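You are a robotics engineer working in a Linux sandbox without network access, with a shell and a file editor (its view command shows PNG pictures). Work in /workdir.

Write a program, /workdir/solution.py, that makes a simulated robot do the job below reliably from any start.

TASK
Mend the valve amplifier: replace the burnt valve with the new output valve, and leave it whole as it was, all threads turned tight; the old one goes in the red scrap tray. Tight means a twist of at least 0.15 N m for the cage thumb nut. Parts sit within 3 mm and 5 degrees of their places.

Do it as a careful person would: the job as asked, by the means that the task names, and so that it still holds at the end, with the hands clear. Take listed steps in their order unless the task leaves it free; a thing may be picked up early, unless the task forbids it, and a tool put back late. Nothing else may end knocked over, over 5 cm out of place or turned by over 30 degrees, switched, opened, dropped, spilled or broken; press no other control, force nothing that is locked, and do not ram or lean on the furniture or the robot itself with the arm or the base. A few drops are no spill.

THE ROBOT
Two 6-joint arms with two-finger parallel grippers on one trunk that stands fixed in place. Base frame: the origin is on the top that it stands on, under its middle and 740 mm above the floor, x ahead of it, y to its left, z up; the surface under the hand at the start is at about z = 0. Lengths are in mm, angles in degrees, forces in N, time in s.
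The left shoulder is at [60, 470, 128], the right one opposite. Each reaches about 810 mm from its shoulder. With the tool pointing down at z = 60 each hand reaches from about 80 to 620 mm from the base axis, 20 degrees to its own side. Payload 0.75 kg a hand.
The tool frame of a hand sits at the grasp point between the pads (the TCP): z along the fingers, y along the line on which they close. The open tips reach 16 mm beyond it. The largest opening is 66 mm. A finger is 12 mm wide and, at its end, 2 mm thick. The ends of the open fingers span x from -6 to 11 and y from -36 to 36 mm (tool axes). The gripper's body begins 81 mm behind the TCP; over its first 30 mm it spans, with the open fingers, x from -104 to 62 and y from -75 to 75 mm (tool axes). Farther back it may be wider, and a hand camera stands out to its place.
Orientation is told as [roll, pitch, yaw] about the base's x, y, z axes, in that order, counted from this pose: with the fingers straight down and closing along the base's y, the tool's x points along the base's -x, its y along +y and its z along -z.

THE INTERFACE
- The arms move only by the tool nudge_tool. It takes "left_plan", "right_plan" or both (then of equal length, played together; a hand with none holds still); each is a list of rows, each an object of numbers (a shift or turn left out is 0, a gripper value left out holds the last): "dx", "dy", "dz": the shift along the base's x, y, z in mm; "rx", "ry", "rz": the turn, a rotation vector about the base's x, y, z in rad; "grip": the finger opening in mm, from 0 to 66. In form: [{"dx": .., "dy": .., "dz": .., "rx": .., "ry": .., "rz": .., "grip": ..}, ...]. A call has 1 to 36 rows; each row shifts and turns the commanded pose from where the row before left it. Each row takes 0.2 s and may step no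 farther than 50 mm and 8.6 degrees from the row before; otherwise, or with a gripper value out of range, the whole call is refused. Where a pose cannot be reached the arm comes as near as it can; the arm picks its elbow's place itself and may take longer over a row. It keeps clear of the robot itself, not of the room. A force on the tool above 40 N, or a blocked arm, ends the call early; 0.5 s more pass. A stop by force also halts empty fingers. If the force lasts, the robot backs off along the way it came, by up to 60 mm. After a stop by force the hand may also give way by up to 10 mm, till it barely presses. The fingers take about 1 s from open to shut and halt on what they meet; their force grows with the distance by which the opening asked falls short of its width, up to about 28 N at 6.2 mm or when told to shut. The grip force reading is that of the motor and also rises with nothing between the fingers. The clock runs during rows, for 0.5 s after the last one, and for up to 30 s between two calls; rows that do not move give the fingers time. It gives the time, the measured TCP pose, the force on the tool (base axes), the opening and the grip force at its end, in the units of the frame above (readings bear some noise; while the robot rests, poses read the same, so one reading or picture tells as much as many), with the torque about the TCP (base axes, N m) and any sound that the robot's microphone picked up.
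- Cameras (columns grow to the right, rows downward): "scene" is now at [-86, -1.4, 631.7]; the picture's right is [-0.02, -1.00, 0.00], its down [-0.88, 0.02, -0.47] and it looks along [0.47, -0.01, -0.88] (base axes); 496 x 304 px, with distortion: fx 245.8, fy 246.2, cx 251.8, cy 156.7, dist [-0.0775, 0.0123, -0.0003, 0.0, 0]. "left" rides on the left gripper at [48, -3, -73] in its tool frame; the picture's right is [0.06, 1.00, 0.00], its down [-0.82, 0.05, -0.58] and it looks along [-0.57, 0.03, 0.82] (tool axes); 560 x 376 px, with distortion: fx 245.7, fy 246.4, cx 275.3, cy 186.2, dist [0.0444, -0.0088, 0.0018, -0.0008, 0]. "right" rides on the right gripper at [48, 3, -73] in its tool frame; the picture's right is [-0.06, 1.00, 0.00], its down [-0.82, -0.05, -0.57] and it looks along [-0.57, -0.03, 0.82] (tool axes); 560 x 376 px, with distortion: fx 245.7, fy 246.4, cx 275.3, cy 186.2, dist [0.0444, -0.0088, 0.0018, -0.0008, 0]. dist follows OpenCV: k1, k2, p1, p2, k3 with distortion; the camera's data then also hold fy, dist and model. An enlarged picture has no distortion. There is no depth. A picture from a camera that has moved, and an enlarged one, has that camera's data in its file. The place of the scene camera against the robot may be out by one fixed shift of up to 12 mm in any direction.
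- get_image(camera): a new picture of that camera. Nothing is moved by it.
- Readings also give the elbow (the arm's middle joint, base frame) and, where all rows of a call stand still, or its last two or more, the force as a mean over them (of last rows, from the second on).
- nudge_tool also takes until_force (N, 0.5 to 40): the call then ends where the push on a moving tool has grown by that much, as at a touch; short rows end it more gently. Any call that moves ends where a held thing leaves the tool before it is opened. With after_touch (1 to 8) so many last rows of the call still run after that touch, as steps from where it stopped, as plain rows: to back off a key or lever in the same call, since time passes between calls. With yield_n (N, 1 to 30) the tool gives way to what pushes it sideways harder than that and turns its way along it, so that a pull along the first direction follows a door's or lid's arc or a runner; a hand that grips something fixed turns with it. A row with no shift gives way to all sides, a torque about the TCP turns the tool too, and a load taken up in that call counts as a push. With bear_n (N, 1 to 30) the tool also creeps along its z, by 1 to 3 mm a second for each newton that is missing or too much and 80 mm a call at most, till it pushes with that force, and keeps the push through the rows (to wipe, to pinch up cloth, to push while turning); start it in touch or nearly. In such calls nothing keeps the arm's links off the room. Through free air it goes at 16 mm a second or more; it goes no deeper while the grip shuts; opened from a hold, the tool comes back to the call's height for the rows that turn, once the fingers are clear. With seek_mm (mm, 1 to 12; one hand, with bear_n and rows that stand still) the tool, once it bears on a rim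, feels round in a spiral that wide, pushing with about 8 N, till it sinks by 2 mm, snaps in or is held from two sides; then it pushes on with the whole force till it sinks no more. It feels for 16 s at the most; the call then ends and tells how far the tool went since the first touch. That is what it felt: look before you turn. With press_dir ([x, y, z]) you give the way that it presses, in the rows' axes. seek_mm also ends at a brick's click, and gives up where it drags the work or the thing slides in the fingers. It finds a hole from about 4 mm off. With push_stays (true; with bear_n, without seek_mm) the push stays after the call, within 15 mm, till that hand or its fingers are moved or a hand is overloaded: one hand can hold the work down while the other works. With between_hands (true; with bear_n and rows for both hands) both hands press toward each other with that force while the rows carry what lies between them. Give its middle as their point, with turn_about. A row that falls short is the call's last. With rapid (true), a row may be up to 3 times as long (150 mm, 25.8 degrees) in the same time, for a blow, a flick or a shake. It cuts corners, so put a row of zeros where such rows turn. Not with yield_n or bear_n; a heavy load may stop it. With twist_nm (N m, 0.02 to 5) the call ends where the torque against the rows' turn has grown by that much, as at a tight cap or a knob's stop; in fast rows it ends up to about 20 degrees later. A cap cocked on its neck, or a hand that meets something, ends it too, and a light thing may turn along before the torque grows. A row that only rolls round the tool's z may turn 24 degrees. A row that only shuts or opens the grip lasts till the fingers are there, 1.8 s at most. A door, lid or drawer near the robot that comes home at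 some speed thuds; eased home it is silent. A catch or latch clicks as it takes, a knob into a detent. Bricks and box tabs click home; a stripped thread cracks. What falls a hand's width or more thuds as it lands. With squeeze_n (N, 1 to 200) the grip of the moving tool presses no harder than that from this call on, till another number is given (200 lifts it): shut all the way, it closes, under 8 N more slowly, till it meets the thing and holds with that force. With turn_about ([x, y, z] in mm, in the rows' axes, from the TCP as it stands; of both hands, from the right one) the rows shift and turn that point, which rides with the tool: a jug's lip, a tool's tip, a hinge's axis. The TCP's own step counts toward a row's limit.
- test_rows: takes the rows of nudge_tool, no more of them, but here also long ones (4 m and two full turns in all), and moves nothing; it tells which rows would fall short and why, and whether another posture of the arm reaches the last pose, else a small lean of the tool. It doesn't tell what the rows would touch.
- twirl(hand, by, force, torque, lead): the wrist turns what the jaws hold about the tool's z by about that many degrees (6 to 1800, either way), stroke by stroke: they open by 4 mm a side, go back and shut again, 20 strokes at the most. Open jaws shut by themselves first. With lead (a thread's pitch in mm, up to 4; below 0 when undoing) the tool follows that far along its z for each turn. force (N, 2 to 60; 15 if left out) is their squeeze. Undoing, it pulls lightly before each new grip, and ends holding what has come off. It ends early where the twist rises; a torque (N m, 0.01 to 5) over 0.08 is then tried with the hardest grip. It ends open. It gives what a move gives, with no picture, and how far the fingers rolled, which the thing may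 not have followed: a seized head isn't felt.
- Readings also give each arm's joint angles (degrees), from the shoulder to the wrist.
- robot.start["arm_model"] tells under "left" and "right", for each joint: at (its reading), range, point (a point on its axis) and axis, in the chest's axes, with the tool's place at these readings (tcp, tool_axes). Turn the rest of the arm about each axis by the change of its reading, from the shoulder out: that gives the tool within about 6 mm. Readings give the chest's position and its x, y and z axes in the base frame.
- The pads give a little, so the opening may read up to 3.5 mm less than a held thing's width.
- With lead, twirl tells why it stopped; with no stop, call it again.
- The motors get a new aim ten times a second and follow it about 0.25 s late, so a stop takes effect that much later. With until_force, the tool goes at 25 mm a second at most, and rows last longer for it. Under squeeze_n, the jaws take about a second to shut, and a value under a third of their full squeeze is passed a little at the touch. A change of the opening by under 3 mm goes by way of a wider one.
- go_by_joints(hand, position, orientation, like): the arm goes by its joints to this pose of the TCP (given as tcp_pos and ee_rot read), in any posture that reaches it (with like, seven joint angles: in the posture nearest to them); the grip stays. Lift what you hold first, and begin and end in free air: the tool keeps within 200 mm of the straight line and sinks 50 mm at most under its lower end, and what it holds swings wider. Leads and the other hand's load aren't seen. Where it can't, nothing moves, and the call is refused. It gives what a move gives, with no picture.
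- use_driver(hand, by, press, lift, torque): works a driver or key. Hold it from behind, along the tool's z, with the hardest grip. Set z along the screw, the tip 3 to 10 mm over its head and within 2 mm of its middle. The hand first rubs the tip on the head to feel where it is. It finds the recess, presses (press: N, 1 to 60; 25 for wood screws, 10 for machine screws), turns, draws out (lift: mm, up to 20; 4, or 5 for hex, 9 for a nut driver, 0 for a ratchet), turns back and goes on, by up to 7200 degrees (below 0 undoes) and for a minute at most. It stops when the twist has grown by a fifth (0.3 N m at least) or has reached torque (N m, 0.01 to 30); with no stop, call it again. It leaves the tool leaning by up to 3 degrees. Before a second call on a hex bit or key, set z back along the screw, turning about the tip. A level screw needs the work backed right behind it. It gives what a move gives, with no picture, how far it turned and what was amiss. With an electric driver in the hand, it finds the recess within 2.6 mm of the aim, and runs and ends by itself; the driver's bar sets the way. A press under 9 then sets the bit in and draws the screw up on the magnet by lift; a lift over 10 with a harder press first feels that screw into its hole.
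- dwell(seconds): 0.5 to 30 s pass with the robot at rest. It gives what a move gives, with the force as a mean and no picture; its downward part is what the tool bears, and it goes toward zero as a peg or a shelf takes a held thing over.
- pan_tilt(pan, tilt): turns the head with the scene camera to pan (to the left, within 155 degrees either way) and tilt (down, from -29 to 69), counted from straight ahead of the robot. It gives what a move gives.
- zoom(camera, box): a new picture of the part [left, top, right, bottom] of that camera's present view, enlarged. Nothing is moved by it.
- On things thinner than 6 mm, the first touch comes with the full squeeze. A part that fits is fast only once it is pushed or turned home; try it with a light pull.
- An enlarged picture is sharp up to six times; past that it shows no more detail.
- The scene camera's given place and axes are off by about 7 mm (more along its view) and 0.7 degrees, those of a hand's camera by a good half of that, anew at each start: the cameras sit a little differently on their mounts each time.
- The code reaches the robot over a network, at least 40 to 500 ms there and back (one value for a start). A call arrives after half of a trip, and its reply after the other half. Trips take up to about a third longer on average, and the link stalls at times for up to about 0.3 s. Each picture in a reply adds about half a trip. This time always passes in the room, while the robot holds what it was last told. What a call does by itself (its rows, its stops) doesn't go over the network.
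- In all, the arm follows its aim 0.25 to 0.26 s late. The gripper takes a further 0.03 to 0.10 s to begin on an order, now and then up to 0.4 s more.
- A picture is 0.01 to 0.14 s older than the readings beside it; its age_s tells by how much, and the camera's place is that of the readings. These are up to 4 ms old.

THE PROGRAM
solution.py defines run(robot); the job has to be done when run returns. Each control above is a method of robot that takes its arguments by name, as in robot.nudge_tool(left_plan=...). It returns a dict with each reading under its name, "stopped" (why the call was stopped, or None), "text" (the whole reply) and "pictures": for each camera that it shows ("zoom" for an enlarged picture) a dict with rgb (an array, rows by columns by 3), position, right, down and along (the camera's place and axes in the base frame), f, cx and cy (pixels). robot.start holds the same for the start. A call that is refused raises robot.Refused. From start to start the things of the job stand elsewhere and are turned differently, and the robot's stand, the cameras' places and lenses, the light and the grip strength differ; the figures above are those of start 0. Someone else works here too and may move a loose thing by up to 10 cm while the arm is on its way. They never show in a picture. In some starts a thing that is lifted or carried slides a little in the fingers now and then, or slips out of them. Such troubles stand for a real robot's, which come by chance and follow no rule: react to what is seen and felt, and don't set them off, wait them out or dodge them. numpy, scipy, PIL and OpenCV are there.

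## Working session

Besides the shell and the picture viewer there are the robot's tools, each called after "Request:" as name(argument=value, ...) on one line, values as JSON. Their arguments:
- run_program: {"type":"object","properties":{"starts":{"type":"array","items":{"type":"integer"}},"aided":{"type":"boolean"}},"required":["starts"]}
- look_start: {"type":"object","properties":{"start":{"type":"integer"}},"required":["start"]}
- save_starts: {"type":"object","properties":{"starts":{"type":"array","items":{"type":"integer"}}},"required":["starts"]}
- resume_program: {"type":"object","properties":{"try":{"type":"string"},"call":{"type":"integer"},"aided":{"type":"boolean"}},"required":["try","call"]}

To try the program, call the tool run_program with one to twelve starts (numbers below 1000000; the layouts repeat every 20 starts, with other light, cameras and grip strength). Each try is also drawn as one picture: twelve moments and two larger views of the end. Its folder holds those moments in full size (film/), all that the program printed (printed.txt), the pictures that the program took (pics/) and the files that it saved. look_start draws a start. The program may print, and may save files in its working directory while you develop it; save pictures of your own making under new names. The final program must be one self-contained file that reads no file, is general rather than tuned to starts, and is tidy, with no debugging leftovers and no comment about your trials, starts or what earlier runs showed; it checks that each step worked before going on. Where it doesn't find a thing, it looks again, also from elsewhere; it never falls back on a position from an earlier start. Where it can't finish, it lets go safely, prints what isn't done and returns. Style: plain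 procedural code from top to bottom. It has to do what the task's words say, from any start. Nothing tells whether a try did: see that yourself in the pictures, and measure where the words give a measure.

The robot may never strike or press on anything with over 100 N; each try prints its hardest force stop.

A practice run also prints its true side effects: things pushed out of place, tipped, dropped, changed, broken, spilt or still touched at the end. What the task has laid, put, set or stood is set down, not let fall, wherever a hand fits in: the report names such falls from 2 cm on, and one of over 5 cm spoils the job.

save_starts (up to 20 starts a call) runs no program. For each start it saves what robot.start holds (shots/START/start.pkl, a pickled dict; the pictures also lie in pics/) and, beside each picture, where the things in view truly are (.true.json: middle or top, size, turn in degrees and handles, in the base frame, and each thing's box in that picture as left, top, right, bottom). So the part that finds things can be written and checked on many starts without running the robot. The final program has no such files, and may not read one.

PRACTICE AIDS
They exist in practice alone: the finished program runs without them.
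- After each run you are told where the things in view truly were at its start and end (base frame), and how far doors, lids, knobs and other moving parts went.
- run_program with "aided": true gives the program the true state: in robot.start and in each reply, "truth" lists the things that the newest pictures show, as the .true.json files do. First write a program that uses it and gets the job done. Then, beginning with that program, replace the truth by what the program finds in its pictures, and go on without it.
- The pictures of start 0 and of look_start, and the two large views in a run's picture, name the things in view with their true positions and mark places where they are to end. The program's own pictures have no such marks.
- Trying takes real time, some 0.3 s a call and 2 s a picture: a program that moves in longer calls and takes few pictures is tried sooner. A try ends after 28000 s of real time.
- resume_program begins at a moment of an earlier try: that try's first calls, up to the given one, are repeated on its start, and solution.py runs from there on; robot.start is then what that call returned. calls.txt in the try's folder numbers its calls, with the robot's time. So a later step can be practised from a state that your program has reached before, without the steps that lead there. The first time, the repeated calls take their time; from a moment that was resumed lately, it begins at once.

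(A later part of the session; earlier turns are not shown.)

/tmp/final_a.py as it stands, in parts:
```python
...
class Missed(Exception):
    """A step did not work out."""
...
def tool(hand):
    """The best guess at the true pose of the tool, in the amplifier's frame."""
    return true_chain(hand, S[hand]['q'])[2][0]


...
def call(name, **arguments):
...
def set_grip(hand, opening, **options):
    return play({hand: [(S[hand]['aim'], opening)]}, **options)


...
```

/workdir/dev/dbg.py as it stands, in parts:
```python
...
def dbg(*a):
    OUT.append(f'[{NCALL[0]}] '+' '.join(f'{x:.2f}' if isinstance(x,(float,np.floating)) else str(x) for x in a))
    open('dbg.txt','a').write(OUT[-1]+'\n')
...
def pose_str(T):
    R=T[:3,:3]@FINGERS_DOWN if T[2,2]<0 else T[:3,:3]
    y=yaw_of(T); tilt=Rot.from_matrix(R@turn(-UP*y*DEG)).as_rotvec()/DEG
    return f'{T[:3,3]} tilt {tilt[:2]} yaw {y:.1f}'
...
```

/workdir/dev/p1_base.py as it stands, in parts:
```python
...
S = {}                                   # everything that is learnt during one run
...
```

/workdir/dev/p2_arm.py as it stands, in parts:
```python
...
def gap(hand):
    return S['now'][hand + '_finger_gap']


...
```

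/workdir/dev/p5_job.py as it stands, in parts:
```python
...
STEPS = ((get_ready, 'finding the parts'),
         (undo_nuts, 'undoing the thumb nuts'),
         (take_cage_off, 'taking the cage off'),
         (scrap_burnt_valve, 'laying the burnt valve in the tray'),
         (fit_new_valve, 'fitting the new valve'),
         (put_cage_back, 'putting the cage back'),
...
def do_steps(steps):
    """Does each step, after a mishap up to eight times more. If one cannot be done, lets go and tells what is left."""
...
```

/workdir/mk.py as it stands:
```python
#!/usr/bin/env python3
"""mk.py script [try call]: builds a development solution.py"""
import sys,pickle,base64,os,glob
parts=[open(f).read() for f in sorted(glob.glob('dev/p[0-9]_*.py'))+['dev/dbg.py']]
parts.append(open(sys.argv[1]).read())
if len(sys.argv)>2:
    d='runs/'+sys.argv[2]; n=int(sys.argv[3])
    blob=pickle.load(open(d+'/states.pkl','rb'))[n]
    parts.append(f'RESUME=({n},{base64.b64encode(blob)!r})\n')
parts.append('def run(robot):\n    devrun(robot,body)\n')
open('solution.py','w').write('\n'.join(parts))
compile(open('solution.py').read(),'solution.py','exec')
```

Request:
run_program(starts=[400,402,404,407,409,411,413,415,416,419], aided=true)

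```text
start 400: the program ran to its end; ended at 417 s after 158 calls; force stops 0; side effects: none; picture: runs/057_start400/film.png
truly, at the start (base frame, mm): valve cage middle [252.0, 50.0, 104.0], turned -90.0 degrees; output valve middle [252.0, 104.0, 100.0], turned -90.0 degrees; output valve middle [135.0, -181.0, 43.0], turned 143.0 degrees; rectifier valve middle [252.0, -4.0, 100.0], turned -90.0 degrees; cage thumb nut middle [252.0, 172.0, 68.0], turned -90.0 degrees; cage thumb nut middle [252.0, -72.0, 68.0], turned -90.0 degrees; burnt valve middle [252.0, 50.0, 100.0], turned -90.0 degrees; red scrap tray top [345.0, -225.0, 4.0], turned -90.0 degrees; amplifier chassis middle [293.0, 50.0, 62.0], turned -90.0 degrees; scrap tray middle [345.0, -225.0, 17.0], turned -90.0 degrees; valve holder middle [235.0, -270.0, 10.0], turned 0.0 degrees; leaflet middle [595.0, 81.0, 133.0], turned -95.0 degrees
truly, at the end (base frame, mm): valve cage middle [310.0, 391.0, 48.0], turned -90.0 degrees; output valve middle [252.0, 104.0, 100.0], turned -90.0 degrees; output valve middle [135.0, -181.0, 43.0], turned 143.0 degrees; rectifier valve middle [252.0, -4.0, 100.0], turned -90.0 degrees; cage thumb nut middle [229.0, 261.0, 10.0], turned -68.0 degrees; cage thumb nut middle [228.0, -135.0, 10.0], turned 146.0 degrees; burnt valve middle [252.0, 50.0, 100.0], turned -90.0 degrees; red scrap tray top [345.0, -225.0, 4.0], turned -90.0 degrees; valve holder middle [235.0, -270.0, 10.0], turned 0.0 degrees; scrap tray middle [345.0, -225.0, 17.0], turned -90.0 degrees; amplifier chassis middle [293.0, 50.0, 62.0], turned -90.0 degrees
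The amplifier is mended.
off: the cage slipped out of the fingers
OK [([58.0, 341.0, 48.0], -90.0, 0)] 408.6

start 402: the program ran to its end; ended at 363 s after 157 calls; force stops 0; side effects: none; picture: runs/057_start402/film.png
truly, at the start (base frame, mm): valve cage middle [202.0, 100.0, 104.0], turned -90.0 degrees; output valve middle [202.0, 154.0, 100.0], turned -90.0 degrees; output valve middle [42.0, 138.0, 43.0], turned 111.0 degrees; rectifier valve middle [202.0, 46.0, 100.0], turned -90.0 degrees; cage thumb nut middle [202.0, 222.0, 68.0], turned -90.0 degrees; cage thumb nut middle [202.0, -22.0, 68.0], turned -90.0 degrees; burnt valve middle [202.0, 100.0, 100.0], turned -90.0 degrees; red scrap tray top [295.0, -175.0, 4.0], turned -90.0 degrees; amplifier chassis middle [243.0, 100.0, 62.0], turned -90.0 degrees; leaflet middle [524.0, 91.0, 133.0], turned -86.0 degrees; valve holder middle [185.0, -220.0, 10.0], turned 0.0 degrees; scrap tray middle [295.0, -175.0, 17.0], turned -90.0 degrees
truly, at the end (base frame, mm): valve cage middle [338.0, 488.0, 48.0], turned -90.0 degrees; output valve middle [202.0, 154.0, 100.0], turned -90.0 degrees; output valve middle [42.0, 138.0, 43.0], turned 111.0 degrees; rectifier valve middle [202.0, 46.0, 100.0], turned -90.0 degrees; cage thumb nut middle [272.0, 313.0, 10.0], turned -56.0 degrees; cage thumb nut middle [112.0, -86.0, 10.0], turned -26.0 degrees; burnt valve middle [202.0, 100.0, 100.0], turned -90.0 degrees; red scrap tray top [295.0, -175.0, 4.0], turned -90.0 degrees; valve holder middle [185.0, -220.0, 10.0], turned 0.0 degrees; scrap tray middle [295.0, -175.0, 17.0], turned -90.0 degrees; amplifier chassis middle [243.0, 100.0, 62.0], turned -90.0 degrees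; leaflet middle [524.0, 91.0, 133.0], turned -86.0 degrees
The amplifier is mended.
off: the cage slipped out of the fingers
OK [([136.0, 388.0, 48.0], -90.0, 0)] 357.6

start 404: the program ran to its end; ended at 356 s after 164 calls; force stops 0; side effects: none; picture: runs/057_start404/film.png
truly, at the start (base frame, mm): valve cage middle [202.0, 100.0, 104.0], turned -90.0 degrees; output valve middle [202.0, 154.0, 100.0], turned -90.0 degrees; output valve middle [60.0, 93.0, 43.0], turned -83.0 degrees; rectifier valve middle [202.0, 46.0, 100.0], turned -90.0 degrees; cage thumb nut middle [202.0, 222.0, 68.0], turned -90.0 degrees; cage thumb nut middle [202.0, -22.0, 68.0], turned -90.0 degrees; burnt valve middle [202.0, 100.0, 100.0], turned -90.0 degrees; red scrap tray top [295.0, -175.0, 4.0], turned -90.0 degrees; amplifier chassis middle [243.0, 100.0, 62.0], turned -90.0 degrees; leaflet middle [520.0, 64.0, 133.0], turned -82.0 degrees; valve holder middle [185.0, -220.0, 10.0], turned 0.0 degrees; scrap tray middle [295.0, -175.0, 17.0], turned -90.0 degrees
truly, at the end (base frame, mm): valve cage middle [308.0, 440.0, 48.0], turned -90.0 degrees; output valve middle [202.0, 154.0, 100.0], turned -90.0 degrees; output valve middle [60.0, 93.0, 43.0], turned -83.0 degrees; rectifier valve middle [202.0, 46.0, 100.0], turned -90.0 degrees; cage thumb nut middle [242.0, 312.0, 10.0], turned -135.0 degrees; cage thumb nut middle [117.0, -90.0, 10.0], turned -8.0 degrees; burnt valve middle [202.0, 100.0, 100.0], turned -90.0 degrees; red scrap tray top [295.0, -175.0, 4.0], turned -90.0 degrees; valve holder middle [185.0, -220.0, 10.0], turned 0.0 degrees; scrap tray middle [295.0, -175.0, 17.0], turned -90.0 degrees; amplifier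 chassis middle [243.0, 100.0, 62.0], turned -90.0 degrees; leaflet middle [520.0, 64.0, 133.0], turned -82.0 degrees
The amplifier is mended.
off: the cage slipped out of the fingers
OK [([106.0, 340.0, 48.0], -90.0, 0)] 350.8

start 407: the program ran to its end; ended at 483 s after 195 calls; force stops 0; side effects: none; picture: runs/057_start407/film.png
truly, at the start (base frame, mm): valve cage middle [152.0, 0.0, 104.0], turned -90.0 degrees; output valve middle [152.0, 54.0, 100.0], turned -90.0 degrees; output valve middle [41.0, -135.0, 43.0], turned 90.0 degrees; rectifier valve middle [152.0, -54.0, 100.0], turned -90.0 degrees; cage thumb nut middle [152.0, 122.0, 68.0], turned -90.0 degrees; cage thumb nut middle [152.0, -122.0, 68.0], turned -90.0 degrees; burnt valve middle [152.0, 0.0, 100.0], turned -90.0 degrees; red scrap tray top [245.0, -275.0, 4.0], turned -90.0 degrees; scrap tray middle [245.0, -275.0, 17.0], turned -90.0 degrees; valve holder middle [135.0, -320.0, 10.0], turned 0.0 degrees
truly, at the end (base frame, mm): valve cage middle [257.0, 323.0, 48.0], turned -90.0 degrees; output valve middle [152.0, 54.0, 100.0], turned -90.0 degrees; output valve middle [41.0, -135.0, 43.0], turned 90.0 degrees; rectifier valve middle [152.0, -54.0, 100.0], turned -90.0 degrees; cage thumb nut middle [154.0, 196.0, 10.0], turned -11.0 degrees; cage thumb nut middle [81.0, -189.0, 10.0], turned -4.0 degrees; burnt valve middle [152.0, 0.0, 100.0], turned -90.0 degrees; red scrap tray top [245.0, -275.0, 4.0], turned -90.0 degrees; scrap tray middle [245.0, -275.0, 17.0], turned -90.0 degrees; valve holder middle [135.0, -320.0, 10.0], turned 0.0 degrees; leaflet middle [454.0, 48.0, 133.0], turned -77.0 degrees; amplifier chassis middle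 [193.0, 0.0, 62.0], turned -90.0 degrees
The amplifier is mended.
off: the cage slipped out of the fingers
OK [([105.0, 323.0, 48.0], -90.0, 0)] 474.5

start 409: the program ran to its end; ended at 401 s after 154 calls; force stops 0; side effects: none; picture: runs/057_start409/film.png
truly, at the start (base frame, mm): valve cage middle [152.0, 50.0, 104.0], turned -90.0 degrees; output valve middle [152.0, 104.0, 100.0], turned -90.0 degrees; output valve middle [41.0, 115.0, 43.0], turned 72.0 degrees; rectifier valve middle [152.0, -4.0, 100.0], turned -90.0 degrees; cage thumb nut middle [152.0, 172.0, 68.0], turned -90.0 degrees; cage thumb nut middle [152.0, -72.0, 68.0], turned -90.0 degrees; burnt valve middle [152.0, 50.0, 100.0], turned -90.0 degrees; red scrap tray top [245.0, -225.0, 4.0], turned -90.0 degrees; amplifier chassis middle [193.0, 50.0, 62.0], turned -90.0 degrees; leaflet middle [430.0, 23.0, 133.0], turned -86.0 degrees; scrap tray middle [245.0, -225.0, 17.0], turned -90.0 degrees; valve holder middle [135.0, -270.0, 10.0], turned 0.0 degrees
truly, at the end (base frame, mm): valve cage middle [321.0, 421.0, 48.0], turned -90.0 degrees; output valve middle [152.0, 104.0, 100.0], turned -90.0 degrees; output valve middle [41.0, 115.0, 43.0], turned 72.0 degrees; rectifier valve middle [152.0, -4.0, 100.0], turned -90.0 degrees; cage thumb nut middle [127.0, 231.0, 10.0], turned 76.0 degrees; cage thumb nut middle [66.0, -138.0, 10.0], turned -59.0 degrees; burnt valve middle [152.0, 50.0, 100.0], turned -90.0 degrees; red scrap tray top [245.0, -225.0, 4.0], turned -90.0 degrees; scrap tray middle [245.0, -225.0, 17.0], turned -90.0 degrees; valve holder middle [135.0, -270.0, 10.0], turned 0.0 degrees; amplifier chassis middle [193.0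, 50.0, 62.0], turned -90.0 degrees; leaflet middle [430.0, 23.0, 133.0], turned -86.0 degrees
The amplifier is mended.
off: the cage slipped out of the fingers
OK [([169.0, 371.0, 48.0], -90.0, 0)] 393.5

start 411: the program ran to its end; ended at 397 s after 162 calls; force stops 0; side effects: none; picture: runs/057_start411/film.png
truly, at the start (base frame, mm): valve cage middle [252.0, 50.0, 104.0], turned -90.0 degrees; output valve middle [252.0, 104.0, 100.0], turned -90.0 degrees; output valve middle [110.0, -11.0, 43.0], turned -134.0 degrees; rectifier valve middle [252.0, -4.0, 100.0], turned -90.0 degrees; cage thumb nut middle [252.0, 172.0, 68.0], turned -90.0 degrees; cage thumb nut middle [252.0, -72.0, 68.0], turned -90.0 degrees; burnt valve middle [252.0, 50.0, 100.0], turned -90.0 degrees; red scrap tray top [345.0, -225.0, 4.0], turned -90.0 degrees; amplifier chassis middle [293.0, 50.0, 62.0], turned -90.0 degrees; scrap tray middle [345.0, -225.0, 17.0], turned -90.0 degrees; valve holder middle [235.0, -270.0, 10.0], turned 0.0 degrees; leaflet middle [583.0, 143.0, 133.0], turned -91.0 degrees
truly, at the end (base frame, mm): valve cage middle [308.0, 390.0, 48.0], turned -90.0 degrees; output valve middle [252.0, 104.0, 100.0], turned -90.0 degrees; output valve middle [110.0, -11.0, 43.0], turned -134.0 degrees; rectifier valve middle [252.0, -4.0, 100.0], turned -90.0 degrees; cage thumb nut middle [227.0, 262.0, 10.0], turned -76.0 degrees; cage thumb nut middle [163.0, -138.0, 10.0], turned -14.0 degrees; burnt valve middle [252.0, 50.0, 100.0], turned -90.0 degrees; red scrap tray top [345.0, -225.0, 4.0], turned -90.0 degrees; valve holder middle [235.0, -270.0, 10.0], turned 0.0 degrees; scrap tray middle [345.0, -225.0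, 17.0], turned -90.0 degrees; amplifier chassis middle [293.0, 50.0, 62.0], turned -90.0 degrees; leaflet middle [583.0, 143.0, 133.0], turned -91.0 degrees
The amplifier is mended.
off: the cage slipped out of the fingers
OK [([56.0, 340.0, 48.0], -90.0, 0)] 390.5

start 413: the program ran to its end; ended at 365 s after 157 calls; force stops 0; side effects: none; picture: runs/057_start413/film.png
truly, at the start (base frame, mm): valve cage middle [252.0, 100.0, 104.0], turned -90.0 degrees; output valve middle [252.0, 154.0, 100.0], turned -90.0 degrees; output valve middle [116.0, -114.0, 43.0], turned 74.0 degrees; rectifier valve middle [252.0, 46.0, 100.0], turned -90.0 degrees; cage thumb nut middle [252.0, 222.0, 68.0], turned -90.0 degrees; cage thumb nut middle [252.0, -22.0, 68.0], turned -90.0 degrees; burnt valve middle [252.0, 100.0, 100.0], turned -90.0 degrees; red scrap tray top [345.0, -175.0, 4.0], turned -90.0 degrees; amplifier chassis middle [293.0, 100.0, 62.0], turned -90.0 degrees; scrap tray middle [345.0, -175.0, 17.0], turned -90.0 degrees; valve holder middle [235.0, -220.0, 10.0], turned 0.0 degrees; leaflet middle [557.0, 191.0, 133.0], turned -106.0 degrees
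truly, at the end (base frame, mm): valve cage middle [326.0, 439.0, 48.0], turned -90.0 degrees; output valve middle [252.0, 154.0, 100.0], turned -90.0 degrees; output valve middle [116.0, -114.0, 43.0], turned 74.0 degrees; rectifier valve middle [252.0, 46.0, 101.0], turned -90.0 degrees; cage thumb nut middle [244.0, 312.0, 10.0], turned -74.0 degrees; cage thumb nut middle [228.0, -87.0, 10.0], turned 148.0 degrees; burnt valve middle [252.0, 100.0, 100.0], turned -90.0 degrees; red scrap tray top [345.0, -175.0, 4.0], turned -90.0 degrees; valve holder middle [235.0, -220.0, 10.0], turned 0.0 degrees; scrap tray middle [345.0, -175.0, 17.0], turned -90.0 degrees; amplifier chassis middle [293.0, 100.0, 62.0], turned -90.0 degrees; leaflet middle [557.0, 191.0, 133.0], turned -106.0 degrees
The amplifier is mended.
off: the cage slipped out of the fingers
OK [([74.0, 339.0, 48.0], -90.0, 0)] 359.4

start 415: the program ran to its end; ended at 399 s after 152 calls; force stops 0; side effects: none; picture: runs/057_start415/film.png
truly, at the start (base frame, mm): valve cage middle [152.0, 100.0, 104.0], turned -90.0 degrees; output valve middle [152.0, 154.0, 100.0], turned -90.0 degrees; output valve middle [63.0, 90.0, 43.0], turned -73.0 degrees; rectifier valve middle [152.0, 46.0, 100.0], turned -90.0 degrees; cage thumb nut middle [152.0, 222.0, 68.0], turned -90.0 degrees; cage thumb nut middle [152.0, -22.0, 68.0], turned -90.0 degrees; burnt valve middle [152.0, 100.0, 100.0], turned -90.0 degrees; red scrap tray top [245.0, -175.0, 4.0], turned -90.0 degrees; leaflet middle [422.0, 226.0, 133.0], turned -97.0 degrees; valve holder middle [135.0, -220.0, 10.0], turned 0.0 degrees; scrap tray middle [245.0, -175.0, 17.0], turned -90.0 degrees
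truly, at the end (base frame, mm): valve cage middle [290.0, 583.0, 48.0], turned -90.0 degrees; output valve middle [152.0, 154.0, 100.0], turned -90.0 degrees; output valve middle [63.0, 90.0, 43.0], turned -73.0 degrees; rectifier valve middle [152.0, 46.0, 100.0], turned -90.0 degrees; cage thumb nut middle [48.0, 216.0, 10.0], turned -129.0 degrees; cage thumb nut middle [64.0, -104.0, 10.0], turned -153.0 degrees; burnt valve middle [152.0, 100.0, 100.0], turned -90.0 degrees; red scrap tray top [245.0, -175.0, 4.0], turned -90.0 degrees; leaflet middle [422.0, 226.0, 133.0], turned -97.0 degrees; scrap tray middle [245.0, -175.0, 17.0], turned -90.0 degrees; valve holder middle [135.0, -220.0, 10.0], turned 0.0 degrees; amplifier chassis middle [193.0, 100.0, 62.0], turned -90.0 degrees
The amplifier is mended.
off: the cage slipped out of the fingers
OK [([138.0, 483.0, 48.0], -90.0, 0)] 392.1

start 416: the program ran to its end; ended at 350 s after 146 calls; force stops 0; side effects: none; picture: runs/057_start416/film.png
truly, at the start (base frame, mm): valve cage middle [202.0, 100.0, 104.0], turned -90.0 degrees; output valve middle [202.0, 154.0, 100.0], turned -90.0 degrees; output valve middle [85.0, 73.0, 43.0], turned 170.0 degrees; rectifier valve middle [202.0, 46.0, 100.0], turned -90.0 degrees; cage thumb nut middle [202.0, 222.0, 68.0], turned -90.0 degrees; cage thumb nut middle [202.0, -22.0, 68.0], turned -90.0 degrees; burnt valve middle [202.0, 100.0, 100.0], turned -90.0 degrees; red scrap tray top [295.0, -175.0, 4.0], turned -90.0 degrees; amplifier chassis middle [243.0, 100.0, 62.0], turned -90.0 degrees; leaflet middle [464.0, 39.0, 133.0], turned -92.0 degrees; valve holder middle [185.0, -220.0, 10.0], turned 0.0 degrees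; scrap tray middle [295.0, -175.0, 17.0], turned -90.0 degrees
truly, at the end (base frame, mm): valve cage middle [340.0, 487.0, 48.0], turned -90.0 degrees; output valve middle [202.0, 154.0, 100.0], turned -90.0 degrees; output valve middle [85.0, 73.0, 43.0], turned 170.0 degrees; rectifier valve middle [202.0, 46.0, 100.0], turned -90.0 degrees; cage thumb nut middle [273.0, 312.0, 10.0], turned -120.0 degrees; cage thumb nut middle [112.0, -86.0, 10.0], turned -103.0 degrees; burnt valve middle [202.0, 100.0, 100.0], turned -90.0 degrees; red scrap tray top [295.0, -175.0, 4.0], turned -90.0 degrees; valve holder middle [185.0, -220.0, 10.0], turned 0.0 degrees; scrap tray middle [295.0, -175.0, 17.0], turned -90.0 degrees; amplifier chassis middle [243.0, 100.0, 62.0], turned -90.0 degrees; leaflet middle [464.0, 39.0, 133.0], turned -92.0 degrees
The amplifier is mended.
off: the cage slipped out of the fingers
OK [([138.0, 387.0, 48.0], -90.0, 0)] 342.8

start 419: the program ran to its end; ended at 454 s after 164 calls; force stops 0; side effects: none; picture: runs/057_start419/film.png
truly, at the start (base frame, mm): valve cage middle [152.0, 50.0, 104.0], turned -90.0 degrees; output valve middle [152.0, 104.0, 100.0], turned -90.0 degrees; output valve middle [28.0, -116.0, 43.0], turned 137.0 degrees; rectifier valve middle [152.0, -4.0, 100.0], turned -90.0 degrees; cage thumb nut middle [152.0, 172.0, 68.0], turned -90.0 degrees; cage thumb nut middle [152.0, -72.0, 68.0], turned -90.0 degrees; burnt valve middle [152.0, 50.0, 100.0], turned -90.0 degrees; red scrap tray top [245.0, -225.0, 4.0], turned -90.0 degrees; amplifier chassis middle [193.0, 50.0, 62.0], turned -90.0 degrees; scrap tray middle [245.0, -225.0, 17.0], turned -90.0 degrees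; leaflet middle [486.0, 145.0, 133.0], turned -99.0 degrees; valve holder middle [135.0, -270.0, 10.0], turned 0.0 degrees
truly, at the end (base frame, mm): valve cage middle [320.0, 423.0, 48.0], turned -90.0 degrees; output valve middle [152.0, 104.0, 100.0], turned -90.0 degrees; output valve middle [28.0, -116.0, 43.0], turned 137.0 degrees; rectifier valve middle [152.0, -4.0, 100.0], turned -90.0 degrees; cage thumb nut middle [173.0, 246.0, 10.0], turned 149.0 degrees; cage thumb nut middle [96.0, -137.0, 10.0], turned 1.0 degrees; burnt valve middle [152.0, 50.0, 100.0], turned -90.0 degrees; red scrap tray top [245.0, -225.0, 4.0], turned -90.0 degrees; scrap tray middle [245.0, -225.0, 17.0], turned -90.0 degrees; valve holder middle [135.0, -270.0, 10.0], turned 0.0 degrees; leaflet middle [486.0, 145.0, 133.0], turned -99.0 degrees; amplifier chassis middle [193.0, 50.0, 62.0], turned -90.0 degrees
The amplifier is mended.
off: the cage slipped out of the fingers
OK [([168.0, 373.0, 48.0], -90.0, 0)] 444.0
```

```bash
cd /workdir && for d in runs/057_*; do echo "== $d"; grep -E "DROP|CAGE|right cage|drag |TROUBLE" $d/dbg.txt | cut -c1-170; done
```

```text
== runs/057_start400
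[88] CAGE [  0.   0. 104.] -90 0 [([0.0, 1.0, 104.0], -90.0, 0)]
[104] DROP [  1.67  47.18 156.42] tilt [0.5  0.41] yaw 0.3
[106] TROUBLE off the cage slipped out of the fingers 
[119] CAGE [ -1.25  73.6  143.35] -88 24 [([-1.0, 73.0, 142.0], -89.0, 24)]
[125] CAGE [ -1.13  73.65 143.26] -88 24 [([-1.0, 73.0, 142.0], -89.0, 24)]
[131] CAGE [ -1.13  73.65 143.26] -88 24 [([-1.0, 73.0, 142.0], -89.0, 24)]
[157] CAGE [ 57.96 343.18  48.16] -90 0 [([58.0, 341.0, 48.0], -90.0, 0)]
== runs/057_start402
[84] CAGE [  0.   0. 104.] -90 0 [([0.0, 0.0, 104.0], -90.0, 0)]
[97] DROP [ -1.34 174.15 163.5 ] tilt [-0.07  0.5 ] yaw 0.0
[99] TROUBLE off the cage slipped out of the fingers 
[113] CAGE [  0.65 156.29 124.57] -88 40 [([0.0, 156.0, 125.0], -90.0, 41)]
[120] CAGE [  0.96 156.61 124.17] -88 40 [([0.0, 156.0, 125.0], -90.0, 41)]
[127] CAGE [  0.82 156.4  124.5 ] -88 40 [([0.0, 156.0, 125.0], -90.0, 41)]
[156] CAGE [136.24 390.08  48.08] -90 0 [([136.0, 388.0, 48.0], -90.0, 0)]
== runs/057_start404
[97] CAGE [  0.   0. 104.] -90 0 [([0.0, 1.0, 104.0], -90.0, 0)]
[110] DROP [ 23.47 248.8  127.81] tilt [ 0.18 -0.49] yaw 0.2
[112] TROUBLE off the cage slipped out of the fingers 
[125] CAGE [ 25.16 256.05  78.78] -90 14 [([24.0, 254.0, 80.0], -90.0, 14)]
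[131] CAGE [ 25.73 257.    77.63] -90 13 [([24.0, 254.0, 80.0], -90.0, 14)]
[137] CAGE [ 25.64 256.85  77.64] -90 13 [([24.0, 254.0, 80.0], -90.0, 14)]
[163] CAGE [106.3  341.56  47.91] -90 0 [([106.0, 340.0, 48.0], -90.0, 0)]
== runs/057_start407
[87] CAGE [  0.   0. 104.] -90 0 [([0.0, 0.0, 104.0], -90.0, 0)]
[100] DROP [  0.68 162.21 164.06] tilt [0.11 0.13] yaw -0.0
[102] TROUBLE off the cage slipped out of the fingers 
[115] CAGE [ 48.64 215.    59.4 ] -78 94 [([49.0, 214.0, 59.0], -79.0, 94)]
[121] CAGE [ 48.47 214.93  59.68] -78 94 [([49.0, 214.0, 59.0], -79.0, 94)]
[127] CAGE [ 48.41 214.91  59.78] -78 94 [([49.0, 214.0, 59.0], -79.0, 94)]
[127] right cage [  1.24 206.52  62.82] tilt [ -0.08 -86.75] yaw 11.5 93.63 None [([49.0, 214.0, 59.0], -79.0, 94)]
[127] drag left [ 22.56 111.78 116.37] tilt [-22.01  -0.27] yaw -79.9 [  0.   120.     0.     0.     0.    -0.52]
[147] CAGE [ 45.68 323.36  30.61] -109 90 [([48.0, 323.0, 27.0], -109.0, 90)]
[147] right cage [  0.27 338.89  30.43] tilt [29.25 84.89] yaw -18.9 89.78 left [([48.0, 323.0, 27.0], -109.0, 90)]
[167] CAGE [ 17.04 344.29  48.54] -106 0 [([17.0, 342.0, 48.0], -106.0, 0)]
[194] CAGE [105.58 325.2   48.36] -90 0 [([105.0, 323.0, 48.0], -90.0, 0)]
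== runs/057_start409
[85] CAGE [  0.   0. 104.] -90 0 [([0.0, 0.0, 104.0], -90.0, 0)]
[98] DROP [ -0.05 138.12 163.13] tilt [0.09 0.21] yaw -0.1
[100] TROUBLE off the cage slipped out of the fingers 
[113] CAGE [  0.91 195.88 113.8 ] -89 32 [([1.0, 195.0, 114.0], -90.0, 33)]
[119] CAGE [  1.01 195.95 113.69] -89 32 [([1.0, 195.0, 114.0], -90.0, 33)]
[125] CAGE [  1.1  196.02 113.55] -89 32 [([1.0, 195.0, 114.0], -90.0, 33)]
[153] CAGE [169.89 373.8   48.52] -90 1 [([169.0, 371.0, 48.0], -90.0, 0)]
== runs/057_start411
[88] CAGE [  0.   0. 104.] -90 0 [([0.0, 0.0, 104.0], -90.0, 0)]
[101] DROP [  1.66 113.1  160.96] tilt [-0.02 -0.07] yaw 0.5
[103] TROUBLE off the cage slipped out of the fingers 
[118] CAGE [  7.05 126.91 125.05] -87 31 [([5.0, 125.0, 127.0], -88.0, 31)]
[126] CAGE [  7.07 126.93 125.01] -87 31 [([5.0, 125.0, 127.0], -88.0, 31)]
[134] CAGE [  7.07 126.92 125.03] -87 31 [([5.0, 125.0, 127.0], -88.0, 31)]
[161] CAGE [ 55.54 342.67  48.43] -90 0 [([56.0, 340.0, 48.0], -90.0, 0)]
== runs/057_start413
[87] CAGE [  0.   0. 104.] -90 0 [([0.0, 0.0, 104.0], -90.0, 0)]
[99] DROP [ -1.7   22.7  158.01] tilt [-0.06  0.25] yaw 0.2
[101] TROUBLE off the cage slipped out of the fingers 
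[115] CAGE [ -2.71   2.62 111.69] -91 2 [([-2.0, 3.0, 110.0], -91.0, 2)]
[121] CAGE [ -2.34   2.8  111.08] -91 2 [([-2.0, 3.0, 110.0], -91.0, 2)]
[127] CAGE [ -2.44   2.83 111.34] -91 2 [([-2.0, 3.0, 110.0], -91.0, 2)]
[156] CAGE [ 73.64 340.31  48.1 ] -90 0 [([74.0, 339.0, 48.0], -90.0, 0)]
== runs/057_start415
[81] CAGE [  0.   0. 104.] -90 0 [([0.0, 0.0, 104.0], -90.0, 0)]
[93] DROP [  1.02  78.8  159.34] tilt [-0.31  0.14] yaw 0.2
[95] TROUBLE off the cage slipped out of the fingers 
[111] CAGE [ -2.32  69.67 150.67] -90 24 [([2.0, 74.0, 142.0], -90.0, 24)]
[117] CAGE [  1.47  73.7  142.63] -90 24 [([2.0, 74.0, 142.0], -90.0, 24)]
[123] CAGE [  1.41  73.51 142.87] -90 24 [([2.0, 74.0, 142.0], -90.0, 24)]
[151] CAGE [138.49 486.83  48.15] -90 0 [([138.0, 483.0, 48.0], -90.0, 0)]
== runs/057_start416
[78] CAGE [  0.   0. 104.] -90 0 [([0.0, 0.0, 104.0], -90.0, 0)]
[93] DROP [ 25.19 242.34 143.56] tilt [0.19 0.29] yaw -0.0
[95] TROUBLE off the cage slipped out of the fingers 
[108] CAGE [ 26.14 250.59  79.66] -90 14 [([25.0, 249.0, 80.0], -90.0, 14)]
[114] CAGE [ 25.81 250.21  80.18] -90 14 [([25.0, 249.0, 80.0], -90.0, 14)]
[120] CAGE [ 26.41 251.06  79.06] -90 14 [([25.0, 249.0, 80.0], -90.0, 14)]
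[145] CAGE [138.37 389.62  48.13] -90 0 [([138.0, 387.0, 48.0], -90.0, 0)]
== runs/057_start419
[94] CAGE [  0.   0. 104.] -90 0 [([0.0, 0.0, 104.0], -90.0, 0)]
[111] DROP [ 25.94 239.73 164.68] tilt [-0.1  -0.47] yaw -0.0
[113] TROUBLE off the cage slipped out of the fingers 
[126] CAGE [ 26.58 257.27  79.45] -87 13 [([26.0, 255.0, 79.0], -88.0, 14)]
[132] CAGE [ 25.95 256.21  80.87] -88 13 [([26.0, 255.0, 79.0], -88.0, 14)]
[138] CAGE [ 26.19 256.58  80.32] -88 13 [([26.0, 255.0, 79.0], -88.0, 14)]
[163] CAGE [168.17 375.72  48.48] -90 1 [([168.0, 373.0, 48.0], -90.0, 0)]
```

```bash
cd /workdir && cat dev/g2.py; ls dev/g*.py; cat dev/g3.py
```

```text
# practice only: lets go of carried things at random, to try the recovery
_follow=follow
RNG=np.random.default_rng(); DROPPED=[]
CHANCE={'cage':.35,'left nut':.12,'right nut':.12,'new valve':.4,'burnt valve':.3}
def follow(hand,Q,opening=None,push=None):
    name=S[hand]['held']
    if name and len(Q)>7 and push is None and len(DROPPED)<3 and name not in DROPPED and RNG.random()<CHANCE[name]:
        DROPPED.append(name)
        _follow(hand,Q[:RNG.integers(3,len(Q))],opening,push)
        dbg('DROP',name,pose_str(tool(hand)@S[hand]['hold']))
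        call('nudge_tool',**{hand+'_plan':[dict(grip=min(gap(hand)+8,66))]})
        set_grip(hand,0)
        raise Missed('dropped, and held again')
    return _follow(hand,Q,opening,push)
def body():
    do_steps(STEPS)
dev/g1.py
dev/g2.py
dev/g3.py
dev/g4.py
# practice only: lets go of the cage at random on its way, to try the recovery
_follow=follow
RNG=np.random.default_rng(); ARMED=[0]
def follow(hand,Q,opening=None,push=None):
    if S[hand]['held']=='cage' and ARMED[0] and len(Q)>7 and push is None:
        P=(true_chain(hand,Q)[2]@S[hand]['hold'])[:,:3,3]
        ks=[k for k in range(2,len(Q)) if 15<abs(P[k,1])<290 and P[k,2]>100]
        if ks:
            ARMED[0]=0; y=RNG.uniform(15,290); k=min(ks,key=lambda k:abs(abs(P[k,1])-y))
            _follow(hand,Q[:k+1],opening,push)
            dbg('DROP',pose_str(tool(hand)@S[hand]['hold']))
            call('nudge_tool',**{hand+'_plan':[dict(grip=66)]})
            set_grip(hand,0)
            raise Missed('dropped, and held again')
    return _follow(hand,Q,opening,push)
def arm(): ARMED[0]=1
def off():
    take_cage_off()
    if tilt_of(S['at']['cage'])>5 or S['at']['cage'][2,3]>8: park(take_cage(lambda h,G: True))
def body():
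    do_steps(STEPS[:2]+((arm,'arm'),(off,'off'),(arm,'arm'),(put_cage_back,'back'))*2)
```

```bash
cd /workdir && cat > dev/g5.py <<'E'
# practice only: lets go of one valve and one nut at random, to try the recovery
_follow=follow
RNG=np.random.default_rng()
TODO={str(RNG.choice(['new valve','burnt valve'])):.6,str(RNG.choice(['left nut','right nut'])):.3}
def follow(hand,Q,opening=None,push=None):
    name=S[hand]['held']
    if name in TODO and len(Q)>5 and push is None and RNG.random()<TODO[name]:
        del TODO[name]
        _follow(hand,Q[:RNG.integers(2,len(Q))],opening,push)
        dbg('DROP',name,pose_str(tool(hand)@S[hand]['hold']))
        call('nudge_tool',**{hand+'_plan':[dict(grip=min(gap(hand)+8,66))]})
        set_grip(hand,0)
        raise Missed('dropped, and held again')
    return _follow(hand,Q,opening,push)
def body():
    do_steps(STEPS)
E
./mk.py dev/g5.py
```

```text
(no output)
```

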